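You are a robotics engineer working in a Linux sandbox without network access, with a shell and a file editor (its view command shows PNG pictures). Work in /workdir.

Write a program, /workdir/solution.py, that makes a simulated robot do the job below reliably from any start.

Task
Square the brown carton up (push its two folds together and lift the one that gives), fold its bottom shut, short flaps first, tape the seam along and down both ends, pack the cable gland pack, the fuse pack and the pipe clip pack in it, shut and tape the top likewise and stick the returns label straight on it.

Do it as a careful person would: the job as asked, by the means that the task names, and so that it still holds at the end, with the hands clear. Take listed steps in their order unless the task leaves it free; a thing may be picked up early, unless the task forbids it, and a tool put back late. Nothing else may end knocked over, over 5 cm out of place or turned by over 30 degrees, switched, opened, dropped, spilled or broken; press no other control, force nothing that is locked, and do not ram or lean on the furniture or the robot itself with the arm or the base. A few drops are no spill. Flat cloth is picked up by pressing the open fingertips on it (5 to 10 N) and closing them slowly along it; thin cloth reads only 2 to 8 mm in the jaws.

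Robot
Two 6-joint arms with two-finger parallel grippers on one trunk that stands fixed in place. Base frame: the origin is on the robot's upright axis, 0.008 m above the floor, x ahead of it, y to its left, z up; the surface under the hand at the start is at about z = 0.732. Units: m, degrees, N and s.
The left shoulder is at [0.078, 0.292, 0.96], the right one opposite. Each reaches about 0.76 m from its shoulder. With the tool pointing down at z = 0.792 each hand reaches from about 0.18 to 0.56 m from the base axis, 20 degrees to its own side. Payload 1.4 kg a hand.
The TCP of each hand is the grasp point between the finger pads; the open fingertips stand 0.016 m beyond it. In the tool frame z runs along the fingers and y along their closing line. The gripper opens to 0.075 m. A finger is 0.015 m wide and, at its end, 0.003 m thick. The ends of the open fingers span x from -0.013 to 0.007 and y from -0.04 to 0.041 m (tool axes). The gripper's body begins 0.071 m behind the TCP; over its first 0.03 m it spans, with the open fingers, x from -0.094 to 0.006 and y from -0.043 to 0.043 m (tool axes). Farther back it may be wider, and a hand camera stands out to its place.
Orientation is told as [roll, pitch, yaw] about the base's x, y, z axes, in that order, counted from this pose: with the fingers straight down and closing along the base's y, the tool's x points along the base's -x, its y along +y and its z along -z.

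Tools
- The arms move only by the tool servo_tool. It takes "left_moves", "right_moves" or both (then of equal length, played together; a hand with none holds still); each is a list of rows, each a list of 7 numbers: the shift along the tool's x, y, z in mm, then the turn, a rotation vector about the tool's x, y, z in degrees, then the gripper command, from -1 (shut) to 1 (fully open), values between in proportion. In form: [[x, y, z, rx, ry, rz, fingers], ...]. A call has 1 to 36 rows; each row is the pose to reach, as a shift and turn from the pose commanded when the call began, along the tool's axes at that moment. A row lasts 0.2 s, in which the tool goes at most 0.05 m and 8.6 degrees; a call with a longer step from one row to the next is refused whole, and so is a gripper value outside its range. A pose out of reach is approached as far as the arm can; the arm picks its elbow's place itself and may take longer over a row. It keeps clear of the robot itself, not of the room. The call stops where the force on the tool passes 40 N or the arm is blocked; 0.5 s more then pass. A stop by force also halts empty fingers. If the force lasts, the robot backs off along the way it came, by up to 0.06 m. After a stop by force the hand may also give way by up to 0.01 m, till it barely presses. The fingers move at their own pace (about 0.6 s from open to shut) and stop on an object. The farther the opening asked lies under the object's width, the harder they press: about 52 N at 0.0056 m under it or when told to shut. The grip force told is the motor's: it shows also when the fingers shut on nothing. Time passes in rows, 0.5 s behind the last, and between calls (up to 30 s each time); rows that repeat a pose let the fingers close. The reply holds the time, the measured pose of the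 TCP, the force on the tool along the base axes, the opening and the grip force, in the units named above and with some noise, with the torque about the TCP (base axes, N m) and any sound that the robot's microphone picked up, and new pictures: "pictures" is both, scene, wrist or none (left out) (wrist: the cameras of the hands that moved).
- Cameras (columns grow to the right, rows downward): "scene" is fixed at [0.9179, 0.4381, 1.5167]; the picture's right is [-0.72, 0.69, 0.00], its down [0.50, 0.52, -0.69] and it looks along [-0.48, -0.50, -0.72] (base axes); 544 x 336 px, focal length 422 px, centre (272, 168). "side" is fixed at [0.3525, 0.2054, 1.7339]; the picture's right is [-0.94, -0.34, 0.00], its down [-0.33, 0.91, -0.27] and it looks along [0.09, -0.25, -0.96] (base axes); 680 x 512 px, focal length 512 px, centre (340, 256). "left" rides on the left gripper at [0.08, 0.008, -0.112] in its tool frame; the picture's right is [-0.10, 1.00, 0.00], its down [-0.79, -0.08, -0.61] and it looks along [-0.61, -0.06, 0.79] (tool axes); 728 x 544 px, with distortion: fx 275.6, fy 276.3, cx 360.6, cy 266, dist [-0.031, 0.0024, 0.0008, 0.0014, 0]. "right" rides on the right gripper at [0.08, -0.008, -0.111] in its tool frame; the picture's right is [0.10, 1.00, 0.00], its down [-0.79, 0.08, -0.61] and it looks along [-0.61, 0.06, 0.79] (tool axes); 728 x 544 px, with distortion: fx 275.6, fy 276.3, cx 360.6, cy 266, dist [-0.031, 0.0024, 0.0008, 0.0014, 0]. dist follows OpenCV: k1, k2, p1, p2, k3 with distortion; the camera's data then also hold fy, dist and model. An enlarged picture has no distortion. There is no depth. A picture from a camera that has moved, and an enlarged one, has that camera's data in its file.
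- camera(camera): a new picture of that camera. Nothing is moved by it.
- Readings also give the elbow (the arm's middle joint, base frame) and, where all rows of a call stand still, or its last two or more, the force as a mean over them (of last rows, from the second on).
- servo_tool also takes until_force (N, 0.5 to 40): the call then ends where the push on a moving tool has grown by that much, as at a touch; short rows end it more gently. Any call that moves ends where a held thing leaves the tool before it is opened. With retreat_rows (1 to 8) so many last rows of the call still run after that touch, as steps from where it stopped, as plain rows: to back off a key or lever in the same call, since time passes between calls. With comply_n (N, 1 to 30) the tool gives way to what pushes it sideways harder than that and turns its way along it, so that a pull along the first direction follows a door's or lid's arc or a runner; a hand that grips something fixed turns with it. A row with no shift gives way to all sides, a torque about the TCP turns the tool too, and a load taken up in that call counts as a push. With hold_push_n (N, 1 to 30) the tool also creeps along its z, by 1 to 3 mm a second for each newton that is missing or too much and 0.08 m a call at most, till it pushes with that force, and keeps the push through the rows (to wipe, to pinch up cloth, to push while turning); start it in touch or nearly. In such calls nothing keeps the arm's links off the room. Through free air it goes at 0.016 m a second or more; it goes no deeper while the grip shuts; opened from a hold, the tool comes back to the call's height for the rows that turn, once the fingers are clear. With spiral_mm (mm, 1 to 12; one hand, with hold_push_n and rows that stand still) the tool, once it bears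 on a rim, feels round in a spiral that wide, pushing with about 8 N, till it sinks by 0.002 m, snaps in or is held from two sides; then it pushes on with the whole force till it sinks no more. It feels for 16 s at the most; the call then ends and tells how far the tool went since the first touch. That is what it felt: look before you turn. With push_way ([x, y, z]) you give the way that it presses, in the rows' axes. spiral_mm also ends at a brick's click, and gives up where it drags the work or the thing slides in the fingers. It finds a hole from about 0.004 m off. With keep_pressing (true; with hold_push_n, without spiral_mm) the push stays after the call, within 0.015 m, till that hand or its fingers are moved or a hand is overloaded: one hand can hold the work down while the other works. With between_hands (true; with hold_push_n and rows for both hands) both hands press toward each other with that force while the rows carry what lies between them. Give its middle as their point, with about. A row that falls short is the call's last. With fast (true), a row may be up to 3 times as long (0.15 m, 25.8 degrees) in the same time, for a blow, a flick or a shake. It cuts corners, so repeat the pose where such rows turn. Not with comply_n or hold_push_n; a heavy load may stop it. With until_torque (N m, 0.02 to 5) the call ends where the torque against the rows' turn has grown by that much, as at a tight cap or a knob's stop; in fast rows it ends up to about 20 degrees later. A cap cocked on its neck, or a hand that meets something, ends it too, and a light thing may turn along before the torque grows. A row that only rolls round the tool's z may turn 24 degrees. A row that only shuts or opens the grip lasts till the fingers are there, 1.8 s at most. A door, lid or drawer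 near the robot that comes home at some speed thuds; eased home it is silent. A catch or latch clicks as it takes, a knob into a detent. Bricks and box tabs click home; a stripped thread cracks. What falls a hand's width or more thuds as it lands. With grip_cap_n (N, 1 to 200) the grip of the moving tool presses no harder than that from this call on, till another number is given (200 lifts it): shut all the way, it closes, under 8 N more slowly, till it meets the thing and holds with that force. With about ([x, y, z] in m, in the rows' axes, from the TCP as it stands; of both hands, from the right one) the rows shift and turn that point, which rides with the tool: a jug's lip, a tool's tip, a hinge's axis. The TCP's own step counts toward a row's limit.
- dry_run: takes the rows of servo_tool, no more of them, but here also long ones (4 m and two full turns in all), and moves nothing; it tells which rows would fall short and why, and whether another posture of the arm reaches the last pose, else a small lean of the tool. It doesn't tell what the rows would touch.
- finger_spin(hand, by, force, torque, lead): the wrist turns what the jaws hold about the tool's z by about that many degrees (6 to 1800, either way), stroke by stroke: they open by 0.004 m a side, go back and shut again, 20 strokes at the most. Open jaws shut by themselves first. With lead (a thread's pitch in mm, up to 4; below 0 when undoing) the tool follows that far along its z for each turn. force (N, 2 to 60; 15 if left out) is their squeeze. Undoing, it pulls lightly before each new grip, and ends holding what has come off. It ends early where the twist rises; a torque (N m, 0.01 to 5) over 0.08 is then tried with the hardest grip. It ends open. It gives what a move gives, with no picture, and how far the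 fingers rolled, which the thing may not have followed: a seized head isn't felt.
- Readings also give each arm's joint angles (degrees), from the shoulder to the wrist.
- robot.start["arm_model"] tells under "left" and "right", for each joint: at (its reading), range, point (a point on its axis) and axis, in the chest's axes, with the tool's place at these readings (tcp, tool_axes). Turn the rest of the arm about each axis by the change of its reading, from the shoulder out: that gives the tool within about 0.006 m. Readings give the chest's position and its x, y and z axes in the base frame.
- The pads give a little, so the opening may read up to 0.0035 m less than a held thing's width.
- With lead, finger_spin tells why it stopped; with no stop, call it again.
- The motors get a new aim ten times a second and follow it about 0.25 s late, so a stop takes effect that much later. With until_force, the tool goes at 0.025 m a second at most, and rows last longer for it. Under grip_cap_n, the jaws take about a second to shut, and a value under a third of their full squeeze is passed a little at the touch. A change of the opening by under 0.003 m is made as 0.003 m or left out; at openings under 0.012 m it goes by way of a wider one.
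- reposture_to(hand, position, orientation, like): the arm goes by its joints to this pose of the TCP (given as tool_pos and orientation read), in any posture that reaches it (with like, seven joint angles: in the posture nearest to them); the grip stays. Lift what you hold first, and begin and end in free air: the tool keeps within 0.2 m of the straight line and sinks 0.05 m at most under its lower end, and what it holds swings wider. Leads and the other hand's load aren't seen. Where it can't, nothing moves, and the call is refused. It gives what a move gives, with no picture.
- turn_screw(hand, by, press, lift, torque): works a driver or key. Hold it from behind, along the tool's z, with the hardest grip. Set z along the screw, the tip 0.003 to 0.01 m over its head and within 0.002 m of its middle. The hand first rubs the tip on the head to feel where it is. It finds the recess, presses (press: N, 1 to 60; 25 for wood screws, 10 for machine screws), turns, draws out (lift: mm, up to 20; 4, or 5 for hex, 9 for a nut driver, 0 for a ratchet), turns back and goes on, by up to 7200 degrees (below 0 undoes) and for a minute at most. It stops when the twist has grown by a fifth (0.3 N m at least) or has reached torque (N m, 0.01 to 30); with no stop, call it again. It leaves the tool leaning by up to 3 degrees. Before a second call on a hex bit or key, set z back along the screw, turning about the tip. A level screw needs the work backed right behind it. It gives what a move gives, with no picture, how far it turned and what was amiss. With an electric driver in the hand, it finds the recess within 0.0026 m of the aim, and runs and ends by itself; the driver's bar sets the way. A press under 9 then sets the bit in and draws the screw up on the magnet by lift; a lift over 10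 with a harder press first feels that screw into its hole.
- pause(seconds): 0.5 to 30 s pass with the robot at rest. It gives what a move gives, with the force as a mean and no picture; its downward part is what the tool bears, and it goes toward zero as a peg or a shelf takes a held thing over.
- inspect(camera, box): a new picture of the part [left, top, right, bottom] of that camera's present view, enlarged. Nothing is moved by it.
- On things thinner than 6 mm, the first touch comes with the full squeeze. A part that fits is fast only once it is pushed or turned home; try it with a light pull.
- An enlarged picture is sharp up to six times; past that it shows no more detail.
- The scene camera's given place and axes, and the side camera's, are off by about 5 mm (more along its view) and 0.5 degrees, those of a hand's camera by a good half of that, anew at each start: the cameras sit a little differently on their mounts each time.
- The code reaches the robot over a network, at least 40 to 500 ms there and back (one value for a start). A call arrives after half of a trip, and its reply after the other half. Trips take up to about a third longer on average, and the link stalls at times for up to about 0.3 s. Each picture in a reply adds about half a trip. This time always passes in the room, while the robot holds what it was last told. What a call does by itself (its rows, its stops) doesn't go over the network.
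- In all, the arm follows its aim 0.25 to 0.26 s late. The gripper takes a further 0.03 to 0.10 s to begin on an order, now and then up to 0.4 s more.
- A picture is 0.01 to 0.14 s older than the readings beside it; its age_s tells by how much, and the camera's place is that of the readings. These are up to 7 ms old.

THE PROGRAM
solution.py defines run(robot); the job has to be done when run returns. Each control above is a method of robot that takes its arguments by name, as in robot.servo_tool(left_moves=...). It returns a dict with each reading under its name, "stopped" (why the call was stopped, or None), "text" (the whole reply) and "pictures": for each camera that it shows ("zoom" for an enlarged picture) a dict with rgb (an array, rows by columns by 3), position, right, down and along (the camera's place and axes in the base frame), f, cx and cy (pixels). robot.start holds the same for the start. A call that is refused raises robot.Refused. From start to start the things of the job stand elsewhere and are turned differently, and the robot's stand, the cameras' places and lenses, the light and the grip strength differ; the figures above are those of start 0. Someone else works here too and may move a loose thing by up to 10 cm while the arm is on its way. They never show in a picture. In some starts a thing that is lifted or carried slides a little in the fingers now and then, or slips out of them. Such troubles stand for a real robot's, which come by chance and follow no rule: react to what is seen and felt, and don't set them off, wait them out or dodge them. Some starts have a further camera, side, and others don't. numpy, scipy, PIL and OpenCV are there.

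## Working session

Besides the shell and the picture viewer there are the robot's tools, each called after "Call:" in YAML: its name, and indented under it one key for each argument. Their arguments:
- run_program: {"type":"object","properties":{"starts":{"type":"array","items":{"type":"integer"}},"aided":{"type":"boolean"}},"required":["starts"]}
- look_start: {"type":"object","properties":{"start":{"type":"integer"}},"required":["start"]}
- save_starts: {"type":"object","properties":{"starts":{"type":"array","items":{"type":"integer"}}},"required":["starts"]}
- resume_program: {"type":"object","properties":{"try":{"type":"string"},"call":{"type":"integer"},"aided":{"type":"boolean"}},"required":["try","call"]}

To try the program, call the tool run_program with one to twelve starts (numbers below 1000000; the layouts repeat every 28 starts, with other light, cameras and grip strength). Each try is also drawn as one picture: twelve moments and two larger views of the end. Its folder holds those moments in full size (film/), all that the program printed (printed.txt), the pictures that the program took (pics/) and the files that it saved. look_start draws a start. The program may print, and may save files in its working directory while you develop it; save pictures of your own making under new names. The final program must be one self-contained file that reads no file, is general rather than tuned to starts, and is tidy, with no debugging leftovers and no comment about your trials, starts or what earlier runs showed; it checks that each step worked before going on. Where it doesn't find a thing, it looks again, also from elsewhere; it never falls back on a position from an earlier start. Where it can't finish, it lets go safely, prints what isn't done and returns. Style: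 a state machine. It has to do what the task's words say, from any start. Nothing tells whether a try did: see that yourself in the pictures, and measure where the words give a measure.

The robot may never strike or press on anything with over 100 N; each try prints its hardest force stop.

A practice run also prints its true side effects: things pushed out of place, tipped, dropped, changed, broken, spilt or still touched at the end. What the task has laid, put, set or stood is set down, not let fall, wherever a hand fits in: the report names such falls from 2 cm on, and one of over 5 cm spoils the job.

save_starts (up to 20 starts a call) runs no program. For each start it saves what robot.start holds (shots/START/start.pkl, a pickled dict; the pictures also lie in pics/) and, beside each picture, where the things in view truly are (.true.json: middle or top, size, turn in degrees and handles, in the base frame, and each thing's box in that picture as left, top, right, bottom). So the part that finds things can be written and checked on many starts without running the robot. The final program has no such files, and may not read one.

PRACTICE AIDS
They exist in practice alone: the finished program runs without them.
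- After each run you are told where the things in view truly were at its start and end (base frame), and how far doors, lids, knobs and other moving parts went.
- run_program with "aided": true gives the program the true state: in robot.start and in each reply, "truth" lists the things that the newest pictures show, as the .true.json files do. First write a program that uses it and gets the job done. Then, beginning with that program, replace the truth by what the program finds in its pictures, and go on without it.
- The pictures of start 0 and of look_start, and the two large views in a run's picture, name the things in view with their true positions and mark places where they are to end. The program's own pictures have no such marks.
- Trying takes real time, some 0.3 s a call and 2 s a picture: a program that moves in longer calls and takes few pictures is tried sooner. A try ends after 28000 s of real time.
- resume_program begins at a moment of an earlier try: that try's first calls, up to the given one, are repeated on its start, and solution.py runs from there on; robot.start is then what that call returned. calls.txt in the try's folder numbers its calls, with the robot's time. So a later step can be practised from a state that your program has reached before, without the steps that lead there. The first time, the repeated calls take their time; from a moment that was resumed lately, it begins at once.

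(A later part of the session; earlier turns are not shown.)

```bash
cd /workdir && cat core.py
```

```text
import re
from collections import namedtuple

import cv2
import numpy as np
from scipy.optimize import least_squares
from scipy.spatial.distance import cdist
from scipy.spatial.transform import Rotation

X, Y, Z = np.eye(3)
DOWN = np.diag([-1.0, 1.0, -1.0])


class Setback(Exception):
    """A step did not come out as it should."""


# ---------------------------------------------------------------- geometry

def unit(v):
    v = np.asarray(v, float)
    return v / np.linalg.norm(v)


def cross(a, b):
    a, b = np.asarray(a, float), np.asarray(b, float)
    return a[..., [1, 2, 0]] * b[..., [2, 0, 1]] - a[..., [2, 0, 1]] * b[..., [1, 2, 0]]


def sin(deg):
    return np.sin(np.radians(deg))


def cos(deg):
    return np.cos(np.radians(deg))


def wrap(deg, period=360):
    return (deg + period / 2) % period - period / 2


def heading(v):
    return np.degrees(np.arctan2(v[1], v[0]))


def rot(axis, deg):
    x, y, z = unit(axis)
    K = np.array([[0, -z, y], [z, 0, -x], [-y, x, 0]])
    return np.eye(3) + sin(deg) * K + (1 - cos(deg)) * K @ K


def rotvec(R):
    return Rotation.from_matrix(R).as_rotvec(degrees=True)


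def rpy(roll, pitch, yaw):
    return rot(Z, yaw) @ rot(Y, pitch) @ rot(X, roll) @ DOWN


def aim(z, x=None, y=None):
    """Axes whose z is given and whose x (or y) lies as near as it can to the one given."""
    z = unit(z)
    x = unit(cross(cross(z, x) if y is None else y, z))
    return np.column_stack([x, cross(z, x), z])


def pose(p=(0, 0, 0), R=None):
    T = np.eye(4)
    T[:3, 3] = p
    if R is not None:
        T[:3, :3] = R
    return T


def inv(T):
    return pose(-T[:3, :3].T @ T[:3, 3], T[:3, :3].T)


def app(T, p):
    return np.asarray(p, float) @ T[:3, :3].T + T[:3, 3]


def shifted(T, d):
    return pose(T[:3, 3] + d, T[:3, :3])


def turned(T, point, axis, deg):
    R = rot(axis, deg)
    return pose(point - R @ point, R) @ T


def apart(A, B):
    """Distance and angle between two poses."""
    c = (np.trace(A[:3, :3].T @ B[:3, :3]) - 1) / 2
    return np.linalg.norm(A[:3, 3] - B[:3, 3]), np.degrees(np.arccos(np.clip(c, -1, 1)))


def blend(A, B, t):
    w = rotvec(A[:3, :3].T @ B[:3, :3])
    R = A[:3, :3] @ Rotation.from_rotvec(w * t, degrees=True).as_matrix()
    return pose(A[:3, 3] * (1 - t) + B[:3, 3] * t, R)


# ---------------------------------------------------------------- the arms

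JOINT_LOW = np.array([-148, -88, 2, -88, 2, -118.0])
JOINT_HIGH = np.array([173, 118, 175, 88, 178, 118.0])
STIFFNESS = np.array([80, 80, 80, 10, 10, 10.0])        # N m per radian
DEAD_BAND = np.array([0.1, 0.6, 0.5, 0.6, 0.4, 0.3])    # degrees by which friction holds a joint back
UPPER_ARM, FOREARM, WRIST_LINK, ELBOW_OFFSET = 0.264, 0.2522, 0.074, np.radians(13.76)
WRIST = np.array([-0.0441, 0, -0.1664])                 # in tool axes
TIP = np.array([0, 0, 0.016])
OPEN = 0.075


def dot(a, b):
    return (a * b).sum(-1)


def ik(sign, T):
    """Joint angles of the left (+1) or right (-1) arm for tool poses, and the reach left over."""
    x, z = T[..., :3, 0], T[..., :3, 2]
    W = T[..., :3, 3] + T[..., :3, :3] @ WRIST - [0.06, 0.3 * sign, 0.96]
    az = np.arctan2(W[..., 1], W[..., 0])
    out = np.multiply.outer(np.cos(az), X) + np.multiply.outer(np.sin(az), Y)
    phi = np.arctan2(dot(z, out), z[..., 2]) % (2 * np.pi)
    r = dot(W, out) - 0.02 - WRIST_LINK * np.sin(phi)
    h = W[..., 2] - WRIST_LINK * np.cos(phi)
    span = np.hypot(r, h)
    bend = np.arccos(np.clip((span ** 2 - UPPER_ARM ** 2 - FOREARM ** 2) / (2 * UPPER_ARM * FOREARM), -1, 1))
    q2 = np.arctan2(r, h) - np.arctan2(FOREARM * np.sin(bend), UPPER_ARM + FOREARM * np.cos(bend))
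    q3 = bend + ELBOW_OFFSET
    q5 = np.pi / 2 + sign * np.arcsin(np.clip(cross(out, z)[..., 2], -1, 1))
    a5 = -np.cos(phi)[..., None] * out + np.multiply.outer(np.sin(phi), Z)
    q6 = sign * np.arctan2(dot(cross(a5, x), z), -dot(a5, x))
    return np.degrees(np.stack([-sign * az, q2, q3, phi - q2 - q3, q5, q6], -1)), UPPER_ARM + FOREARM - span


def fk(sign, q):
    """Tool poses for joint angles, with a point on and the direction of each joint's axis."""
    q = np.moveaxis(np.radians(q), -1, 0)[..., None]
    out = np.cos(q[0]) * X - sign * np.sin(q[0]) * Y
    side = cross(Z, out)

    def lean(a):
        return np.sin(a) * out + np.cos(a) * Z

    base = np.array([0.06, 0.3 * sign, 0.96]) + 0 * out
    shoulder = base + 0.02 * out
    elbow = shoulder + UPPER_ARM * lean(q[1])
    cuff = elbow + FOREARM * lean(q[1] + q[2] - ELBOW_OFFSET)
    phi = q[1] + q[2] + q[3]
    wrist = cuff + WRIST_LINK * lean(phi)
    a5 = lean(phi - np.pi / 2)
    z = np.sin(q[4]) * lean(phi) - sign * np.cos(q[4]) * side
    x = sign * np.sin(q[5]) * cross(z, a5) - np.cos(q[5]) * a5
    T = np.zeros(x.shape[:-1] + (4, 4))
    T[..., :3, :] = np.stack([x, cross(z, x), z, wrist - WRIST[0] * x - WRIST[2] * z], -1)
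    T[..., 3, 3] = 1
    return (T, np.stack([base, shoulder, elbow, cuff, wrist, wrist], -2),
            np.stack([0 * out - sign * Z, side, side, side, sign * a5, -sign * z], -2))


def leeway(sign, T):
    """How far poses are inside the arm's limits, in degrees or millimetres of reach."""
    q, slack = ik(sign, T)
    return np.minimum(np.minimum(q - JOINT_LOW, JOINT_HIGH - q).min(-1), slack * 1000)


# Balls (x, y, z, radius; millimetres, tool axes) that enclose one finger and the rest of the hand.
FINGER_BALLS = np.array([(1, 1, 12, 5), (-3, 2, 0, 8), (-3, 4, -16, 9), (-18, 4, -18, 9), (-6, 10, -34, 12),
                         (-30, 10, -36, 12), (-8, 13, -55, 14), (-33, 13, -55, 14), (-58, 13, -55, 14),
                         (-83, 13, -60, 14)]) / 1000
HAND_BALLS = np.array([(x, y, -75, 18) for x in (-9, -44, -79) for y in (-30, 0, 30)]
                      + [(-44, 0, z, 34) for z in (-105, -135, -165, -190)]
                      + [(x, 0, -122, 10) for x in (0, 20, 40, 60)] + [(87, 0, -122, 17), (-83, 0, -100, 20)]) / 1000


class Block:
    """An oriented box that the arms keep clear of."""

    def __init__(self, T, size, middle=(0, 0, 0)):
        self.T, self.half = T @ pose(middle), np.asarray(size, float) / 2

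    def distance(self, points):
        d = np.abs((points - self.T[:3, 3]) @ self.T[:3, :3]) - self.half
        return np.linalg.norm(np.maximum(d, 0), axis=-1) + np.minimum(d.max(-1), 0)


class Balls:
    """Balls (x, y, z, radius) that an arm keeps clear of."""

    def __init__(self, balls):
        self.balls = balls

    def distance(self, points):
        d = cdist(points.reshape(-1, 3), self.balls[:, :3]) - self.balls[:, 3]
        return d.min(1).reshape(points.shape[:-1])


TRUNK = [Block(pose((0.0, 0, 0.8)), (0.22, 0.8, 0.16)), Block(pose((-0.03, 0, 1.3)), (0.08, 0.08, 1.0)),
         Block(pose((0.06, 0.3, 0.9)), (0.08, 0.08, 0.16)), Block(pose((0.06, -0.3, 0.9)), (0.08, 0.08, 0.16))]


class Way:
    """A waypoint: where the tool is to be, the force it is to exert there and its opening."""

    def __init__(self, T, force=(0, 0, 0), gap=None):
        self.T, self.force, self.gap = T, np.asarray(force, float), gap


class Arm:
    """One soft arm. Its joints and its foot lie a little off what is told of them, and commands lead
    the wanted pose by what load and friction take away."""

    def __init__(self, name, reply):
        self.name, self.sign = name, 1 if name == 'left' else -1
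        self.offset, self.shift = np.zeros(6), np.zeros(3)
        self.read(reply)
        self.order = self.gap
        self.carry()
        self.halted()

    def read(self, reply):
        self.told = pose(reply[self.name + '_tool_pos'], rpy(*reply[self.name + '_orientation']))
        self.T = self.truly(self.told)
        self.q = ik(self.sign, self.T)[0]
        self.gap = reply[self.name + '_finger_gap']

    def truly(self, told):
        return shifted(fk(self.sign, ik(self.sign, told)[0] + self.offset)[0], self.shift)

    def as_told(self, T):
        return fk(self.sign, ik(self.sign, shifted(T, -self.shift))[0] - self.offset)[0]

    def calibrate(self, offset, shift):
        goal, self.offset, self.shift = self.as_told(self.goal), offset, shift
        self.T, self.goal = self.truly(self.told), self.truly(goal)
        self.q = ik(self.sign, self.T)[0]

    def halted(self):
        self.command, self.goal = self.told, self.T
        self.force, self.lead, self.trim = np.zeros(3), np.zeros(6), np.zeros(6)

    def carry(self, weight=0.0, middle=TIP, contact=TIP, balls=()):
        """Tells the arm what it holds: its weight, middle, working point and shape, in tool axes."""
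        self.weight, self.middle, self.contact, self.load = weight, middle, contact, np.reshape(balls, (-1, 4))

    def balls(self, q, gap=None):
        """The balls that enclose the arm and its load at these joint angles."""
        finger = FINGER_BALLS + [0, (self.gap if gap is None else gap) / 2, 0, 0]
        local = np.vstack([finger, finger * [1, -1, 1, 1], HAND_BALLS, self.load])
        T, joints, axes = fk(self.sign, q)
        hand = np.swapaxes(T[..., :3, :3] @ local[:, :3].T, -1, -2) + T[..., None, :3, 3]
        elbow, cuff, wrist = joints[..., 2, :], joints[..., 3, :], joints[..., 4, :]
        crook = elbow + 0.24 * cross(cuff - elbow, axes[..., 2, :])
        links = [wrist + d * self.sign * axes[..., 4, :] for d in (0.035, 0.065)]
        links += [cuff + t * (crook - cuff) for t in np.linspace(0, 1, 6)] + [elbow]
        middles = np.concatenate([hand, np.stack(links, -2)], -2)
        radii = np.concatenate([local[:, 3], [0.046, 0.046, 0.046, 0.048, 0.052, 0.06, 0.068, 0.068, 0.06]])
        return np.concatenate([middles, np.broadcast_to(radii[:, None], middles.shape[:-1] + (1,))], -1)

    def clearance(self, q, obstacles, gap=None):
        balls = self.balls(q, gap)
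        return np.min([(o.distance(balls[..., :3]) - balls[..., 3]).min(-1) for o in obstacles], 0)

    def route(self, T, obstacles, gap, margin=0.025):
        """Poses that lead the arm to T past the obstacles when joined in joint space, or None."""
        ends = np.array([ik(self.sign, self.goal)[0], ik(self.sign, T)[0]])
        room = np.minimum(self.clearance(ends, obstacles, gap) - 0.003, margin)

        def free(a, b):
            q = np.linspace(a, b, int(np.abs(b - a).max() / 2.5) + 2)
            need = np.minimum((room + 0.0006 * np.abs(q[:, None] - ends).max(-1)).min(1), margin)
            return (self.clearance(q, obstacles, gap) >= need).all()

        if free(*ends):
            return [T]
        rng = np.random.default_rng(0)
        trees, weight = ([[ends[0]]], [[ends[1]]]), np.array([1, 1, 0.8, 0.5, 0.4, 0.2])
        for i in range(1500):
            spread = (8 + i / 15) / np.sqrt(weight)
            q = np.clip(rng.normal(ends[0] + rng.random() * (ends[1] - ends[0]), spread), JOINT_LOW + 8, JOINT_HIGH - 8)
            if q[2] < 25 or np.abs(ik(self.sign, fk(self.sign, q)[0])[0] - q).max() > 1 or not free(q, q):
                continue
            joined = []
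            for tree in trees:
                near = sorted(tree, key=lambda path: np.linalg.norm((path[-1] - q) * weight))[:3]
                path = next((path for path in near if free(path[-1], q)), None)
                if path is not None:
                    tree.append(path + [q])
                    joined.append(path)
            if len(joined) == 2:
                path, at, poses = joined[0] + [q] + joined[1][::-1], 0, []
                while at < len(path) - 1:
                    at = next(k for k in range(len(path) - 1, at, -1) if k == at + 1 or free(path[at], path[k]))
                    poses.append(fk(self.sign, path[at])[0])
                return poses
        return None

    def levers(self, q, point):
        """Motion of a point of the tool per radian of each joint."""
        T, points, axes = fk(self.sign, q)
        return cross(axes, app(T, point) - points)

    def step(self, T, force):
        """Moves the goal on to T and returns the command that brings the tool there."""
        q = ik(self.sign, T)[0]
        change = q - ik(self.sign, self.goal)[0]
        self.lead = np.clip(self.lead + change / 0.4, -1, 1)
        self.trim = self.trim * np.exp(-np.abs(change).max() / 25)
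        self.goal, self.force = T, force
        torque = self.levers(q, self.contact) @ force + self.levers(q, self.middle) @ (self.weight * Z)
        return self.as_told(fk(self.sign, q + np.degrees(torque / STIFFNESS) + self.lead * DEAD_BAND + self.trim)[0])

    def error(self):
        """Where the contact point is, less where it is meant to be."""
        return app(self.T, self.contact) - app(self.goal, self.contact)

    def correct(self, blocked=()):
        """Works the remaining error into the next command, except along blocked directions."""
        goal = shifted(self.goal, sum((d * (d @ self.error()) for d in blocked), np.zeros(3)))
        miss = ik(self.sign, goal)[0] - self.q
        off = np.abs(miss) > 0.12
        self.trim = self.trim + 0.8 * miss * off
        self.lead = np.where(off & (miss * self.lead < 0), 0.5 * np.sign(miss), self.lead)

    def push(self):
        """The force that the contact point exerts, reckoned from how far the joints are bent."""
        torque = STIFFNESS * np.radians(ik(self.sign, self.command)[0] - ik(self.sign, self.told)[0])
        torque -= self.levers(self.q, self.middle) @ (self.weight * Z)
        trust = 1 / (STIFFNESS * (DEAD_BAND + 0.1))
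        return np.linalg.lstsq(self.levers(self.q, self.contact) * trust[:, None], torque * trust, rcond=None)[0]


class Body:
    """Both arms."""

    def __init__(self, robot):
        self.robot = robot
        self.left, self.right = self.arms = Arm('left', robot.start), Arm('right', robot.start)

    def take(self, reply):
        for arm in self.arms:
            arm.read(reply)
        return reply

    def move(self, left=None, right=None, speed=0.2, rest=0, by_joints=False, **options):
        """Leads the arms through waypoints together. Returns False if a stop cut that short."""
        ways = {}
        for arm, way in ((self.left, left), (self.right, right)):
            if way is not None:
                ways[arm] = [w if isinstance(w, Way) else Way(w) for w in (way if isinstance(way, list) else [way])]
        rows = []
        for i in range(max(map(len, ways.values()))):
            legs = {arm: (Way(arm.goal, arm.force, arm.order), way[min(i, len(way) - 1)]) for arm, way in ways.items()}
            count = max(self.rows_for(arm, a.T, b.T, speed, by_joints) for arm, (a, b) in legs.items())
            for t in np.arange(1, count + 1) / count:
                rows.append({})
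                for arm, (a, b) in legs.items():
                    if by_joints:
                        T = fk(arm.sign, (1 - t) * ik(arm.sign, a.T)[0] + t * ik(arm.sign, b.T)[0])[0]
                    else:
                        T = blend(a.T, b.T, t)
                    arm.order = a.gap if b.gap is None else b.gap if by_joints else (1 - t) * a.gap + t * b.gap
                    rows[-1][arm] = arm.step(T, (1 - t) * a.force + t * b.force), arm.order
        return self.play(rows + rows[-1:] * rest, options)

    @staticmethod
    def rows_for(arm, A, B, speed, by_joints):
        length, angle = apart(A, B)
        if by_joints:
            angle = max(angle, np.abs(ik(arm.sign, A)[0] - ik(arm.sign, B)[0]).max())
        return max(1, int(np.ceil(max(length / (0.2 * speed), angle / min(8.3, 3 + 25 * speed)))))

    def play(self, rows, options):
        """Sends rows of commands. Something that slides out of a hand which carries nothing is no reason to stop."""
        while rows:
            batch, last = [], {arm: arm.command for arm in rows[0]}
            for row in rows:
                parts = max(self.rows_for(arm, last[arm], T, 0.24, False) for arm, (T, _) in row.items())
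                batch += [{arm: (blend(last[arm], T, (k + 1) / parts), gap) for arm, (T, gap) in row.items()}
                          for k in range(parts)]
                last = {arm: T for arm, (T, _) in row.items()}
            moves = {}
            for arm in last:
                steps = [(inv(arm.command) @ row[arm][0], row[arm][1]) for row in batch[:36]]
                moves[arm.name + '_moves'] = [
                    [*(1000 * D[:3, 3]).tolist(), *rotvec(D[:3, :3]).tolist(), min(1.0, float(2 * gap / OPEN - 1))]
                    for D, gap in steps]
                arm.command = batch[:36][-1][arm][0]
            reply = self.take(self.robot.servo_tool(**moves, **options))
            stop = reply['stopped'] or ('would meet' in reply['text'] and 'the arms are in each other\'s way')
            rows = batch[int(re.search(r'\d+|$', stop).group() or 36) if stop else 36:]
            if stop and 'left the tool' in stop and not any(arm.weight and arm.name + ' hand' in stop for arm in last):
                rows = rows or batch[-1:]
                for arm in last:
                    arm.command = arm.told
            elif stop:
                for arm in last:
                    arm.halted()
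                return False
        return True

    def go(self, arm, way, **options):
        return self.move(**{arm.name: way}, **options)

    def other(self, arm):
        return self.right if arm is self.left else self.left

    def travel(self, arm, T, obstacles, gap=None):
        """Takes an arm to T through free air."""
        other = self.other(arm)
        obstacles = obstacles + TRUNK + [Balls(other.balls(other.q))]
        poses = arm.route(T, obstacles, max(arm.gap, gap or 0))
        if poses is None:
            raise Setback('no free way for the %s arm' % arm.name)
        if not self.go(arm, [Way(P, gap=gap) for P in poses], by_joints=True):
            raise Setback('the %s arm met something on its way' % arm.name)

    def settle(self, *arms, within=0.002, blocked=(), tries=3):
        """Corrects the arms until their contact points are where they are meant to be."""
        for _ in range(tries):
            off = [arm for arm in arms if
                   np.linalg.norm(arm.error() - sum((d * (d @ arm.error()) for d in blocked), np.zeros(3))) > within]
            if not off:
                return
            for arm in off:
                arm.correct(blocked)
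            self.move(**{arm.name: Way(arm.goal, arm.force) for arm in off})

    def grip(self, arm, gap, cap=200):
        self.go(arm, Way(arm.goal, arm.force, gap), rest=7, grip_cap_n=cap)
        return arm.gap
```

```bash
cd /workdir && cat plan.py job0.py job1.py job9.py
```

```text
# ---------------------------------------------------------------- choosing how to hold the tool

ATTITUDES = np.array([rot(Z, az) @ rot(Y, -lean) @ rot(Z, spin - az) @ DOWN for lean in range(0, 91, 10)
                      for az in np.linspace(0, 360, max(1, round(36 * sin(lean))), endpoint=False)
                      for spin in range(0, 360, 15)])


def at(points, R, contact=TIP):
    """Tool poses, one for each attitude and point, that bring the contact to the points."""
    points = np.reshape(points, (-1, 3))
    T = np.zeros(R.shape[:-2] + (len(points), 4, 4))
    T[..., :3, :3] = R[..., None, :, :]
    T[..., :3, 3] = points - (R @ contact)[..., None, :]
    T[..., 3, 3] = 1
    return T


class Options:
    """Sequences of poses by which an arm could do a step, rated by how well they keep from the arm's
    limits and from the obstacles, which are given for each pose. The fingers' ends may touch things."""

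    def __init__(self, arm, poses, obstacles, gaps=0.0, cost=0.0, most=400, touch=True):
        poses = np.asarray(poses)
        free = leeway(arm.sign, poses).min(1)
        cost = cost + 3 * np.exp(-free.clip(0) / 7)
        order = np.array([k for k in np.argsort(cost) if free[k] > 3], int)
        if len(order) > most:
            order = order[(np.linspace(0, 1, most) ** 2 * (len(order) - most)).astype(int) + np.arange(most)]
        if not len(order):
            raise Setback('the %s arm cannot reach' % arm.name)
        q = ik(arm.sign, poses[order])[0]
        balls = np.stack([arm.balls(q[:, k], g) for k, g in enumerate(np.broadcast_to(gaps, q.shape[1]))], 1)
        rest = np.delete(balls, [0, 1, 10, 11], -2) if touch else balls
        wanted = np.linalg.norm(rest[0, 0, :, :3] - app(poses[order[0], 0], TIP), axis=-1)
        wanted = np.clip(0.3 * wanted, 0.005 if touch else 0.02, 0.03)
        room = np.min([(o.distance(rest[:, k, :, :3]) - rest[:, k, :, 3]) / wanted
                       for k, some in enumerate(obstacles) for o in some + TRUNK], (0, 2))
        fits = room > -0.1
        if not fits.any():
            raise Setback('the %s arm has no room' % arm.name)
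        self.poses, self.balls = poses[order][fits], balls[fits]
        self.cost = (cost[order] + 3 * np.exp(-3 * room))[fits]

    def beside(self, balls):
        """The costs with the other arm's balls, given for each pose, in the way."""
        mine, theirs = self.balls[..., :3], balls[..., :3]
        squares = dot(mine, mine)[..., None] + dot(theirs, theirs)[..., None, :] - 2 * mine @ np.swapaxes(theirs, -1, -2)
        room = (np.sqrt(squares.clip(0)) - self.balls[..., 3:] - balls[..., None, :, 3]).min((1, 2, 3))
        return self.cost + 4 * np.exp(-room / 0.015), room

    def best(self, balls=None):
        cost, room = (self.cost, np.ones(len(self.cost))) if balls is None else self.beside(balls)
        k = cost.argmin()
        if room[k] < 0.004:
            raise Setback('the arms would be in each other\'s way')
        return Plan(self.poses[k], self.balls[k], cost[k])


Plan = namedtuple('Plan', 'poses balls cost')


def together(a, b):
    """The best plans for two arms that go through their poses side by side."""
    found = []
    for i in {0, a.beside(b.balls[b.cost.argmin()])[0].argmin()}:
        for _ in range(2):
            j = b.beside(a.balls[i])[0].argmin()
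            cost = a.beside(b.balls[j])[0]
            i = cost.argmin()
        found.append((cost[i] + b.cost[j], j))
    j = min(found)[1]
    return a.best(b.balls[j]), Plan(b.poses[j], b.balls[j], b.cost[j])


def leaning(toward, within):
    """The attitudes whose fingers point within an angle of a direction, and a cost for how far they are off it."""
    along = ATTITUDES[:, :, 2] @ unit(toward)
    return ATTITUDES[along > cos(within)], 1 - along[along > cos(within)]


# ---------------------------------------------------------------- the carton

LENGTH, WIDTH, FLAP, BOARD, SLOT = 0.22, 0.15, 0.075, 0.004, 0.006
OPENED, SHUT = (0, 0, 0, 0), (90, 90, 90, 90)


def cuboid(size, middle=(0, 0, 0)):
    return np.array([(x, y, z) for x in (-0.5, 0.5) for y in (-0.5, 0.5) for z in (-0.5, 0.5)]) * size + middle


def flap_frame(B, side, angle=0.0, corner=90.0):
    """The frame of an upper flap: origin on its hinge, z toward its edge, x out of its outer face. B is the
    carton's frame, with x along the seam toward the right. Sides count from there: 0 and 2 are the short ones."""
    if side % 2:
        hinge = pose((0.075 * cos(corner), 0.075 * sin(corner), 0.0505), rot(Z, 90))
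    else:
        hinge = pose((0.11, 0, 0.047), rot(Z, corner - 90))
    return B @ np.diag([-1, -1, 1, 1] if side > 1 else [1] * 4) @ hinge @ pose((BOARD / 2, 0, 0), rot(Y, -angle))


def carton_pieces(B, upper=OPENED, lower=OPENED, corner=90.0):
    """The corners of the walls and flaps."""
    pieces = []
    for side in range(4):
        span, height = (LENGTH, 0.101) if side % 2 else (WIDTH, 0.094)
        pieces.append(app(flap_frame(B, side, 0, corner), cuboid((BOARD, span, height), (0, 0, -height / 2))))
        flap = cuboid((BOARD, span - SLOT, FLAP), (0, 0, FLAP / 2))
        pieces.append(app(flap_frame(B, side, upper[side], corner), flap))
        pieces.append(app(flap_frame(B @ np.diag([1, 1, -1, 1]), side, lower[side], corner), flap))
    return pieces


def carton_blocks(B, angles=OPENED):
    """Walls and upper flaps of the standing carton. A flap whose angle is None is left out."""
    blocks = []
    for side, angle in enumerate(angles):
        span = LENGTH if side % 2 else WIDTH
        blocks.append(Block(flap_frame(B, side), (BOARD, span, 0.175), (0, 0, -0.0875)))
        if angle is not None:
            blocks.append(Block(flap_frame(B, side, angle), (BOARD, span, FLAP), (0, 0, FLAP / 2)))
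    return blocks


# ---------------------------------------------------------------- the job

LENS, GAZE = np.array([0.08, 0, -0.112]), unit([-0.36, 0, 0.93])
REST = np.array([0, -8, 98, 76, 90, 0.0])


class Looking:
    """Finding things, and the first two states of the job."""

    def __init__(self, robot):
        self.body = Body(robot)
        self.left, self.right = self.body.arms
        self.eyes = Eyes(self.body)
        self.room = Room()

    def lookouts(self, arm, point, distances, obstacles, steep=0.55, most=400):
        """Poses from which an arm's camera looks down at a point."""
        R = ATTITUDES[(ATTITUDES @ GAZE)[:, 2] < -steep]
        poses = np.concatenate([at(point, R, LENS + d * GAZE) for d in distances])
        poses = poses[ik(arm.sign, poses[:, 0])[0][:, 1] > -20]
        far = np.abs(ik(arm.sign, poses[:, 0])[0] - arm.q).mean(1)
        other = self.body.other(arm)
        return Options(arm, poses, [obstacles + [Balls(other.balls(other.q))]], arm.gap, far / most * 10, most, touch=False)

    def rest(self, arm, obstacles, swing=0):
        self.body.travel(arm, fk(arm.sign, REST + [swing, 0, 0, 0, 0, 0])[0], obstacles, 0)

    def survey(self):
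        """Finds the flat carton and the leaflet roughly."""
        room, eyes = self.room, self.eyes
        air = [Block(pose((0.5, 0, room.z)), (2, 3, 0.24))]
        for swing in (10, -25):
            for arm in self.body.arms[::-1]:
                self.rest(arm, air, swing)
            views = {camera: eyes.view(camera) for camera in eyes.tones}
            for view in views.values():
                view.balance()
            found = [thing.candidates(list(views.values()), room.z, thing.region) for thing in (room.flat, room.leaflet)]
            if all(some and some[0][0] > 0.2 for some in found):
                room.flat.T, room.leaflet.T = (place(some[0][1], room.z) for some in found)
                eyes.tones = {camera: view.balance(app(room.flat.T, cuboid((0.3, 0.18, 0)))) for camera, view in views.items()}
                return self.measure
        raise Setback('the carton is not to be seen')

    def measure(self):
        """Calibrates arms and cameras on the flat carton and finds everything else in the same pictures."""
        room, body, eyes = self.room, self.body, self.eyes
        middle = room.flat.T[:3, 3]
        air = [Block(pose((0.5, 0, room.z)), (2, 3, 0.19)),
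               Block(room.leaflet.T @ SLANT, (0.48, 0.14, 0.36), (0, 0.04, 0.17))]
        shots = [Shot(camera, pose(), eyes.view(camera)) for camera in eyes.fixed]
        for arm in body.arms:
            options = self.lookouts(arm, middle, (0.28, 0.34, 0.41), air, most=4000)
            poses = options.poses[options.cost < options.cost.min() + 0.9, 0]
            q, chosen = ik(arm.sign, poses)[0], [0]
            while len(chosen) < 9:
                chosen.append(cdist(q / q.std(0), q[chosen] / q.std(0)).min(1).argmax())
            while chosen:
                body.travel(arm, poses[chosen.pop(np.abs(q[chosen] - arm.q).max(1).argmin())], air, 0)
                shots.append(Shot(arm.name, arm.told, eyes.view(arm.name)))
            for swing in (15, -20):
                self.rest(arm, air, swing)
                shots.append(Shot(arm.name, arm.told, eyes.view(arm.name)))
        errors, mounts, x = calibrate(shots, room.flat.pieces, [*middle[:2], heading(room.flat.T[:, 0]), room.z])
        for arm in body.arms:
            arm.calibrate(*errors[arm.name])
        eyes.mounts = mounts
        views, room.z = [shot.view for shot in shots], x[3]

        def slots(T):
            points = np.array([[(x, y, 0.012) for x in np.linspace(-0.039, -0.031, 9)] for y in (-0.11, -0.08, 0.08, 0.11)])
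            readings = [view.read('light', app(T, points)) for view in views]
            return np.mean(np.concatenate([np.ptp(light, axis=1)[seen.all(1)] for light, seen in readings]))

        room.flat.T = max((place(x + [0, 0, turn, 0], room.z) for turn in (0, 180)), key=slots)
        room.find_edge(views)
        room.leaflet.find(views, room.z, 0.2)
        for thing in [room.gun, room.label] + room.packs:
            if not thing.find(views, room.z, 0.4):
                self.seek(thing, air)
        return self.lay_out

    def seek(self, thing, obstacles):
        """Looks over a thing's part of the table from several places."""
        arm = self.right if thing is self.room.gun else self.left
        for x, y in ((0.5, 0.3), (0.35, 0.5), (0.65, 0.5), (0.7, 0.1), (0.3, 0.1)):
            point = np.array([x, y if arm is self.left else -0.2 - y, self.room.z])
            self.body.travel(arm, self.lookouts(arm, point, (0.33, 0.41, 0.5), obstacles).best().poses[0], obstacles, 0)
            if thing.find([self.eyes.view(arm.name)], self.room.z):
                return
        raise Setback('the %s is not to be seen' % thing.name)


class Squaring(Looking):
    def lay_out(self):
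        return None


class Job(STEPS):
    """The state machine. Each state is a method that returns the next one."""

    def run(self, state):
        while state:
            state = self.enter(state)

    def enter(self, state):
        return state()


def run(robot):
    job = Job(robot)
    job.run(job.survey)
```

```bash
cd /workdir && cat see.py room.py
```

```text
# ---------------------------------------------------------------- pictures

SHELF = np.array([(x, y, 0.87, 0.03) for x in (0.0, 0.04, 0.08) for y in np.linspace(-0.38, 0.38, 22)])
TABLE_COLOUR, CARD_COLOUR = np.array([63.0, 60, 55]), np.array([185.0, 150, 108])


def grid(low, high, step, z):
    x, y = np.meshgrid(*(np.arange(a, b + step / 2, step) for a, b in zip(low[:2], high[:2])))
    return np.stack([x, y, np.full(x.shape, z)], -1)


def ramp(value, low, high):
    return np.clip((value - low) / (high - low), 0, 1)


def sample(image, px, outside=0):
    px = np.asarray(px, np.float32)
    return cv2.remap(image, px[..., 0], px[..., 1], cv2.INTER_LINEAR, borderValue=outside)


class View:
    """A picture without distortion and colour cast, the pose of its camera, and which parts are hidden."""

    def __init__(self, picture, gains=(1, 1, 1), tint=0):
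        self.f = np.array([picture['f'], picture.get('fy', picture['f'])])
        self.centre = np.array([picture['cx'], picture['cy']]) - 0.5
        self.T = pose(picture['position'], aim(picture['along'], x=picture['right']))
        rgb = np.asarray(picture['rgb'], np.float32)
        if picture.get('dist') is not None:
            K = np.eye(3)
            K[:2] = np.column_stack([np.diag(self.f), self.centre])
            rgb = cv2.undistort(rgb + 1, K, np.array(picture['dist'], float)) - 1
        self.hidden = cv2.dilate(np.uint8(rgb.max(-1) < 0), np.ones((5, 5)))
        self.gains, self.tint = np.float32(gains), tint
        self.rgb = cv2.GaussianBlur(rgb.clip(0), (0, 0), 0.7) * self.gains
        self.colours = {}

    def balance(self, card=None):
        """Evens out brightness and colour cast, by the table or better by a patch of the carton. Returns
        the gains that do it and how brown the table looks then."""
        table = self.rgb[self.mask([cuboid((0.5, 1.0, 0), (0.55, 0, 0.74))]) > self.hidden]
        patch = self.rgb[self.mask([] if card is None else [card]) > self.hidden]
        if len(table) > 500:
            table = table[table.sum(1).argsort()[len(table) // 6:len(table) // 2]].mean(0)
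            gains = CARD_COLOUR / np.median(patch, 0) if len(patch) > 100 else np.sqrt(TABLE_COLOUR / table)
            gains = np.float32(gains * TABLE_COLOUR.sum() / (gains @ table))
            self.gains, self.tint = self.gains * gains, max(0, (gains * table) @ [1, 0, -1])
            self.rgb, self.colours = self.rgb * gains, {}
        return self.gains, self.tint

    def hide(self, balls):
        p = app(inv(self.T), balls[:, :3])
        sizes = self.f[0] * balls[:, 3] * np.linalg.norm(p, axis=1) ** 0.5 / p[:, 2].clip(0.01) ** 1.5
        for px, size, depth, radius in zip(self.project(balls[:, :3]), sizes, p[:, 2], balls[:, 3]):
            if depth > 1.5 * radius:
                cv2.circle(self.hidden, (int(px[0]), int(px[1])), int(size) + 1, 1, -1)

    def colour(self, name):
        """How much each pixel is of a colour, from 0 to 1. The white label of a pack counts with its colour."""
        if name not in self.colours:
            r, g, b = np.moveaxis(np.log(self.rgb + 6), -1, 0)
            warm, dull = r - g, g - b
            strong = ramp(np.ptp(self.rgb, axis=-1), 12, 24)
            red = ramp(warm, 0.35, 0.6) * ramp(warm - dull, 0.1, 0.3)
            yellow = ramp(dull - 2 * warm.clip(0), 0.12, 0.3) * ramp(dull, 0.25, 0.4) * ramp(warm, -0.2, -0.1)
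            like = {'red': lambda: strong * red,
                    'yellow': lambda: strong * yellow,
                    'green': lambda: strong * ramp(-warm, 0.15, 0.35) * ramp(dull, 0, 0.12),
                    'blue': lambda: strong * ramp(b - r, 0.3, 0.55) * ramp(-dull, 0.05, 0.15),
                    'brown': lambda: (ramp(self.rgb[..., 0] - self.rgb[..., 2] - self.tint, 6, 20) * (1 - red) * (1 - yellow)
                                      * ramp(r - b, 0.26, 0.4) * ramp(warm, 0.02, 0.1)),
                    'orange': lambda: strong * ramp(r - b, 0.2, 1.4),
                    'white': lambda: ramp(self.rgb.min(-1), 120, 180) * (1 - ramp(np.abs(r - b), 0.15, 0.3)),
                    'light': lambda: g / 6}[name]().astype(np.float32)
            if name in ('red', 'yellow', 'green'):
                patches = cv2.morphologyEx(np.uint8(like > 0.5), cv2.MORPH_CLOSE, np.ones((5, 5)))
                filled = np.zeros_like(like)
                for patch in cv2.findContours(patches, cv2.RETR_EXTERNAL, cv2.CHAIN_APPROX_SIMPLE)[0]:
                    cv2.fillConvexPoly(filled, cv2.convexHull(patch), 1)
                like = np.maximum(like, filled * ramp(self.rgb.min(-1), 70, 100))
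            self.colours[name] = like
        return self.colours[name]

    def read(self, colour, points):
        """How much of a colour shows at rows of points, and which of them are in sight."""
        px = self.project(points)
        seen = sample(self.hidden, px, 1) == 0
        return sample(self.colour(colour), px) * seen, seen

    def project(self, points):
        p = app(inv(self.T), points)
        return (p[..., :2] / np.maximum(p[..., 2:], 0.002) * self.f + self.centre).clip(-20000, 20000)

    def rays(self, px):
        """The directions, in the camera's axes, in which it sees pixels."""
        xy = (px - self.centre) / self.f
        return np.concatenate([xy, np.ones_like(xy[..., :1])], -1)

    def mask(self, pieces):
        """Where convex pieces lie in the picture."""
        mask = np.zeros(self.hidden.shape, np.uint8)
        for piece in pieces:
            cv2.fillConvexPoly(mask, cv2.convexHull(self.project(piece).round().astype(np.int32)), 1)
        return mask

    def outline(self, pieces, step):
        """Points on the outline of convex pieces, their outward normals in the picture, and the corners
        they lie between."""
        corners = np.concatenate(pieces)
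        px = self.project(corners)
        ahead = app(inv(self.T), corners)[:, 2] > 0.02
        first, found, hulls = 0, [], []
        for piece in pieces:
            hull = first + cv2.convexHull(px[first:first + len(piece)].astype(np.float32), returnPoints=False)[:, 0]
            first += len(piece)
            hulls.append(px[hull])
            for i, j in zip(hull, np.roll(hull, -1)):
                count = round(np.linalg.norm(corners[i] - corners[j]) / step - 0.2) * int(ahead[i] and ahead[j])
                found += [(i, j, (k + 0.5) / count) for k in range(count)]
        i, j, t = np.reshape(found, (-1, 3)).T
        i, j, t = i.astype(int), j.astype(int), t[:, None]

        def outward(a, b):
            return (b - a)[:, ::-1] * [1, -1] / (np.linalg.norm(b - a, axis=1, keepdims=True) + 1e-9)

        points, normals = corners[i] * (1 - t) + corners[j] * t, outward(px[i], px[j])
        beside = self.project(points) + np.multiply.outer([0.4, 3], normals)
        free = np.ones(len(points), bool)
        for hull in hulls:
            sides = outward(hull, np.roll(hull, -1, 0))
            free &= ((beside @ sides.T - dot(hull, sides)).max(-1) > 0).all(0)
        return points[free], normals[free], np.column_stack([i, j])[free]

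    def edges(self, pieces, colour, reach):
        """Looks across the outline for where the thing's colour ends. Returns the rays to these places,
        the corners they belong between, and how many places could be looked at."""
        points, normals, ends = self.outline(pieces, 0.006)
        if not len(points):
            return np.zeros((0, 3)), ends, 0
        px = self.project(points)
        half = int(reach * self.f[0] / np.linalg.norm(points.mean(0) - self.T[:3, 3])) + 6
        lines = px[:, None] + np.arange(-half, half + 1)[:, None] * normals[:, None]
        hidden = sample(self.hidden, lines, 1) > 0
        seen = ~hidden[:, half - 3:half + 4].any(1)
        drop = cv2.filter2D(sample(self.colour(colour), lines), -1, np.array([[1, 1, 1, 0, -1, -1, -1]]) / 3)
        drop[cv2.dilate(np.uint8(hidden), np.ones((1, 7))) > 0] = 0
        best = 4 + (drop - 0.2 * np.abs(np.linspace(-1, 1, 2 * half + 1)))[:, 4:-4].argmax(1)
        rows = np.arange(len(px))
        near = best[:, None] + np.arange(-2, 3)
        change = np.abs(np.gradient(sample(self.rgb, lines), axis=1)).sum(-1)[rows[:, None], near] ** 4 + 1e-9
        offset = (change * near).sum(1) / change.sum(1) - half
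        good = seen & (drop[rows, best] > 0.3)
        return self.rays(px + offset[:, None] * normals)[good], ends[good], seen.sum()


def misses(camera, corners, rays, ends):
    """How far rays from a camera pass by the edges between corners."""
    a, b = np.moveaxis(app(inv(camera), corners)[ends], 1, 0)
    normal = cross(a, b)
    return (dot(normal, rays) / np.linalg.norm(normal, axis=1) / np.linalg.norm(rays, axis=1)
            * np.linalg.norm(a + b, axis=1) / 2)


def fit(views, shape, colour, guess, spread, reaches=(0.016, 0.008, 0.004)):
    """Adjusts the numbers that a shape depends on until its outline lies on what the views show.
    Returns them with the share of the outline that agrees."""
    x = guess = np.array(guess, float)
    for reach in reaches:
        pieces = shape(x)
        found = [view.edges(pieces, colour, reach) for view in views]

        def off(x):
            corners = np.concatenate(shape(x))
            return np.concatenate([misses(view.T, corners, *seen[:2]) for view, seen in zip(views, found)])

        x = least_squares(lambda x: np.r_[np.arcsinh(off(x) * 6 / reach), (x - guess) / spread], x,
                          x_scale=spread, max_nfev=8).x
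    return x, (np.abs(off(x)) < 0.65 * reach).sum() / max(30, sum(seen[2] for seen in found))


def place(x, z):
    return pose((x[0], x[1], z), rot(Z, x[2]))


def search(views, pieces, colour, middle, radius, step, yaws):
    """Tries places round a middle. Returns how well the best of them suits the views, and its x, y and yaw."""
    spots = grid(middle - radius, middle + radius, step, middle[2]).reshape(-1, 1, 3)
    best = (-1, 0, 0, 0)
    for yaw in yaws:
        total, count = np.zeros(len(spots)), np.zeros(len(spots))
        placed = [app(pose(middle, rot(Z, yaw)), piece) for piece in pieces]
        for view in views:
            points, normals, _ = view.outline(placed, 1.2 * step)
            if len(points):
                across = 0.75 * step * normals @ view.T[:3, :2].T
                (inner, a), (outer, b) = (view.read(colour, points + d + spots - middle) for d in (-across, across))
                total += ((inner - outer) * (a & b)).sum(1)
                count += (a & b).sum(1)
        score = total / np.maximum(count, 0.6 * count.max() + 5)
        best = max(best, (score.max(), *spots[score.argmax(), 0, :2], yaw))
    return best[0], np.array(best[1:])


def patches(views, colour, low, high, z, size, count=3):
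    """The places at a height where most views show a patch of a colour and size."""
    spots = grid(np.subtract(low, size), np.add(high, size), 0.01, z)
    amount, seen = np.sum([view.read(colour, spots) for view in views], 0)
    share = amount / np.maximum(seen, 1 + len(views) / 6)
    share = cv2.GaussianBlur(share, (0, 0), 25 * size) - cv2.GaussianBlur(share, (0, 0), 70 * size)
    share[((spots[..., :2] < low) | (spots[..., :2] > high)).any(-1)] = -1
    found, top = [], share.max()
    while len(found) < count and share.max() > max(0.01, 0.5 * top):
        found.append(spots.reshape(-1, 3)[share.argmax()])
        share[np.linalg.norm(spots - found[-1], axis=-1) < 0.8 * size] = -1
    return found


class Eyes:
    """The cameras, with what is known about their colour cast and how they sit on their mounts."""

    def __init__(self, body):
        self.body = body
        pictures = body.robot.start['pictures']
        self.fixed = {name: dict(pictures[name], rgb=np.shape(pictures[name]['rgb']))
                      for name in ('scene', 'side') if name in pictures}
        self.tones = {name: () for name in pictures}
        self.mounts = {name: pose() for name in pictures}

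    def view(self, camera, box=None):
        if box is None:
            picture = self.body.take(self.body.robot.camera(camera=camera))['pictures'][camera]
        else:
            picture = self.body.take(self.body.robot.inspect(camera=camera, box=box))['pictures']['zoom']
        view = View(picture, *self.tones[camera])
        for arm in self.body.arms:
            if arm.name == camera:
                view.T = arm.T @ inv(arm.told) @ view.T
        view.T = view.T @ self.mounts[camera]
        for arm in self.body.arms:
            view.hide(arm.balls(arm.q))
        view.hide(SHELF)
        return view

    def close_up(self, camera, point, radius):
        """An enlarged view of a place from a fixed camera, or None if it lies outside its picture."""
        data = self.fixed[camera]
        way = np.subtract(point, data['position'])
        scale = data['f'] / (way @ data['along'])
        middle = np.array([data['cx'] + scale * (way @ data['right']), data['cy'] + scale * (way @ data['down'])])
        low, high = (np.clip(middle + s * scale * radius, 0, data['rgb'][1::-1]).astype(int) for s in (-1, 1))
        return self.view(camera, [*low.tolist(), *high.tolist()]) if (high - low > scale * radius).all() else None

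    def close_ups(self, point, radius):
        return [view for view in (self.close_up(camera, point, radius) for camera in self.fixed) if view]


# ---------------------------------------------------------------- the things on the table

def disc(radius, middle):
    return np.array([(radius * cos(a), radius * sin(a), 0) for a in range(0, 360, 18)]) + middle


class Thing:
    """Something that stands on the table: the pieces of it that show a colour, the box that encloses it,
    and the stretch of table and the turns in which it is looked for."""

    def __init__(self, name, colour, pieces, size, middle, region, yaws):
        self.name, self.colour, self.pieces, self.region, self.yaws = name, colour, pieces, region, yaws
        self.size, self.middle = np.array(size), np.array([*middle, size[2] / 2])
        self.T = None

    def block(self, T=None):
        return Block(self.T if T is None else T, self.size, self.middle)

    def refine(self, views, z, guess, reaches=(0.016, 0.008, 0.004)):
        x, share = fit(views, lambda x: [app(place(x, z), piece) for piece in self.pieces], self.colour, guess,
                       (0.02, 0.02, 10), reaches)
        return share, place(x, z)

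    def candidates(self, views, z, region):
        corners = np.concatenate(self.pieces)
        extent = np.sqrt(np.ptp(corners[:, 0]) * np.ptp(corners[:, 1]))
        step = 0.02 if extent > 0.2 else 0.008
        spots = patches(views, self.colour, *region, z + min(0.08, 0.9 * corners[:, 2].max()), extent)
        radius = 5 * step + np.linalg.norm(self.middle[:2]) * 1.5
        return sorted((search(views, self.pieces, self.colour, np.array([*spot[:2], z]), radius, step, self.yaws)
                       for spot in spots), key=lambda found: -found[0])

    def find(self, views, z, enough=0.55):
        """Looks for the thing where it was last, then anywhere. Returns whether it was found."""
        tries = []
        if self.T is not None:
            tries.append(self.refine(views, z, [*self.T[:2, 3], heading(self.T[:, 0])]))
        if not tries or tries[0][0] < 0.8:
            tries += [self.refine(views, z, x) for _, x in self.candidates(views, z, self.region)[:1]]
        share, T = max(tries, key=lambda found: found[0], default=(0, None))
        if share > enough:
            self.T = T
        return share > enough


LEFT_PART, MIDDLE_PART = ((0.1, -0.25), (0.9, 0.65)), ((0.25, -0.45), (0.7, 0.2))
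RIGHT_PART, BACK_PART = ((0.1, -0.85), (0.85, -0.2)), ((0.45, -0.5), (1.0, 0.45))
FLAT = pose((0, 0, 0.0066), rot(X, 90))
LABEL_HEIGHT = 0.0755
HUB, HANDLE = disc(0.0365, (-0.001, 0.009, 0.054)), cuboid((0.126, 0.02, 0.029), (-0.125, -0.02, 0.03))
SLANT = pose(R=rot(X, -29.5))


class Room:
    """The table and what stands on it."""

    def __init__(self):
        self.z, self.edge = 0.74, None
        self.flat = Thing('carton', 'brown', carton_pieces(FLAT, corner=2), (0.37, 0.25, 0.013), (0, 0),
                          MIDDLE_PART, range(-170, 1, 10))
        self.gun = Thing('tape gun', 'blue', [HUB, HANDLE], (0.307, 0.125, 0.058), (-0.038, -0.003),
                         RIGHT_PART, range(-64, 65, 8))
        self.label = Thing('returns label', 'white', [cuboid((0.076, 0.114, 0.0002), (0, 0, LABEL_HEIGHT))],
                           (0.12, 0.118, 0.075), (0, 0.026), LEFT_PART, range(-180, 0, 10))
        self.leaflet = Thing('leaflet', 'white', [app(SLANT, cuboid((0.42, 0.002, 0.303), (0, 0, 0.1515)))],
                             (0.42, 0.193, 0.265), (0, 0.0965), BACK_PART, range(-140, -39, 5))
        self.packs = [Thing(name, colour, [cuboid(size, (0, 0, size[2] / 2))], size, (0, 0), LEFT_PART, range(0, 180, 12))
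                      for name, colour, size in (('cable gland pack', 'yellow', (0.1, 0.054, 0.04)),
                                                 ('fuse pack', 'green', (0.078, 0.054, 0.02)),
                                                 ('pipe clip pack', 'red', (0.095, 0.05, 0.038)))]

    def around(self, *without):
        """What the arms have to keep clear of, apart from the carton."""
        blocks = [Block(pose((0.5, 0, self.z - 0.1)), (2, 3, 0.2)),
                  Block(self.leaflet.T @ SLANT, (0.42, 0.1, 0.31), (0, 0.05, 0.155))]
        if self.label not in without:
            blocks.append(Block(self.label.T, (0.076, 0.114, 0.002), (0, 0, LABEL_HEIGHT)))
        loose = [thing for thing in [self.gun] + self.packs if thing not in without and thing.T is not None]
        return blocks + [thing.block() for thing in [self.label] + loose]

    def find_edge(self, views):
        """Finds the table's front edge, as a frame whose x points onto the table."""
        spots = grid((0, -0.7), (0.8, 0.6), 0.005, self.z)
        light, seen = np.moveaxis([view.read('light', spots) for view in views], 1, 0)
        light = np.ma.median(np.ma.masked_array(light, seen == 0), 0).filled(np.nan).astype(np.float32)
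        light[self.flat.block().distance(spots) < 0.01] = np.nan
        lines, middle = grid((-0.3, -0.4), (-0.11, 0.55), 0.005, 0), self.flat.T[:3, 3]
        best = (0, -0.15, 0)
        for turn in range(-45, 46):
            outer, inner = (sample(light, (app(pose(middle, rot(Z, turn)), lines + d * X) - spots[0, 0]) / 0.005, np.nan)
                            for d in (-0.01, 0.01))
            score = np.nansum(np.clip(outer - inner, -0.04, 0.04), 0)
            best = max(best, (score.max(), lines[0, score.argmax(), 0], turn))
        self.edge = pose(middle, rot(Z, best[2])) @ pose(best[1] * X)

    def inset(self, points):
        """How far points are from the table's front edge."""
        return app(inv(self.edge), points)[..., 0]


# ---------------------------------------------------------------- calibration

def nudge(x):
    return pose(x[:3], Rotation.from_rotvec(x[3:], degrees=True).as_matrix())


Shot = namedtuple('Shot', 'camera tool view')


def calibrate(shots, pieces, guess):
    """Finds the errors of the arms and of the camera mounts under which all shots show the flat carton in
    one place. Returns them with that place (x, y, yaw, z), and corrects the shots' views."""
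    signs, cameras = {'left': 1, 'right': -1}, sorted({shot.camera for shot in shots})
    spread = np.array([1, 1, 1, 2, 2, 2, 0.004, 0.004, 0.004] * 2 + [0.003, 0.003, 0.004, 0.4, 0.4, 0.4] * len(cameras)
                      + [0.05, 0.05, 10, 0.01])
    x = start = np.r_[np.zeros(len(spread) - 4), guess]
    seats = np.array([inv(shot.tool) @ shot.view.T for shot in shots])
    taken = {name: [shot.camera == name for shot in shots] for name in signs}
    joints = {name: ik(signs[name], np.array([shot.tool for shot in shots])[taken[name]])[0] for name in signs}

    def unpack(x):
        errors = {name: (v[:6], v[6:]) for name, v in zip(signs, x[:18].reshape(2, 9))}
        mounts = {camera: nudge(v) for camera, v in zip(cameras, x[18:-4].reshape(-1, 6))}
        tools = np.tile(pose(), (len(shots), 1, 1))
        for name, (offset, shift) in errors.items():
            tools[taken[name]] = pose(shift) @ fk(signs[name], joints[name] + offset)[0]
        poses = tools @ seats @ [mounts[shot.camera] for shot in shots]
        return errors, mounts, poses, app(place(x[-4:], x[-1]), pieces)

    def match(view, placed, reaches):
        def shape(v):
            return app(view.T @ nudge(v) @ inv(view.T), placed)

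        v, share = fit([view], shape, 'brown', np.zeros(6), [0.02] * 3 + [6] * 3, reaches)
        rays, ends, _ = view.edges(shape(v), 'brown', 0.004)
        good = (np.abs(misses(view.T, np.concatenate(shape(v)), rays, ends)) < 0.002) & (share > 0.6)
        return rays[good], ends[good]

    def off(x):
        poses, placed = unpack(x)[2:]
        return np.concatenate([misses(T, np.concatenate(placed), *seen) for T, seen in zip(poses, found)])

    for reaches in ((0.04, 0.02, 0.008, 0.004), (0.01, 0.004)):
        found = [match(shot.view, unpack(x)[3], reaches) for shot in shots]
        x = least_squares(lambda x: np.r_[np.arcsinh(off(x) / 0.005), (x - start) / spread], x, x_scale=spread, max_nfev=15).x
        for shot, T in zip(shots, unpack(x)[2]):
            shot.view.T = T
    if np.mean([len(rays) > 0 for rays, _ in found]) < 0.75 or np.percentile(np.abs(off(x)), 90) > 0.004:
        raise Setback('the pictures do not agree on where the carton lies')
    return *unpack(x)[:2], x[-4:]
```

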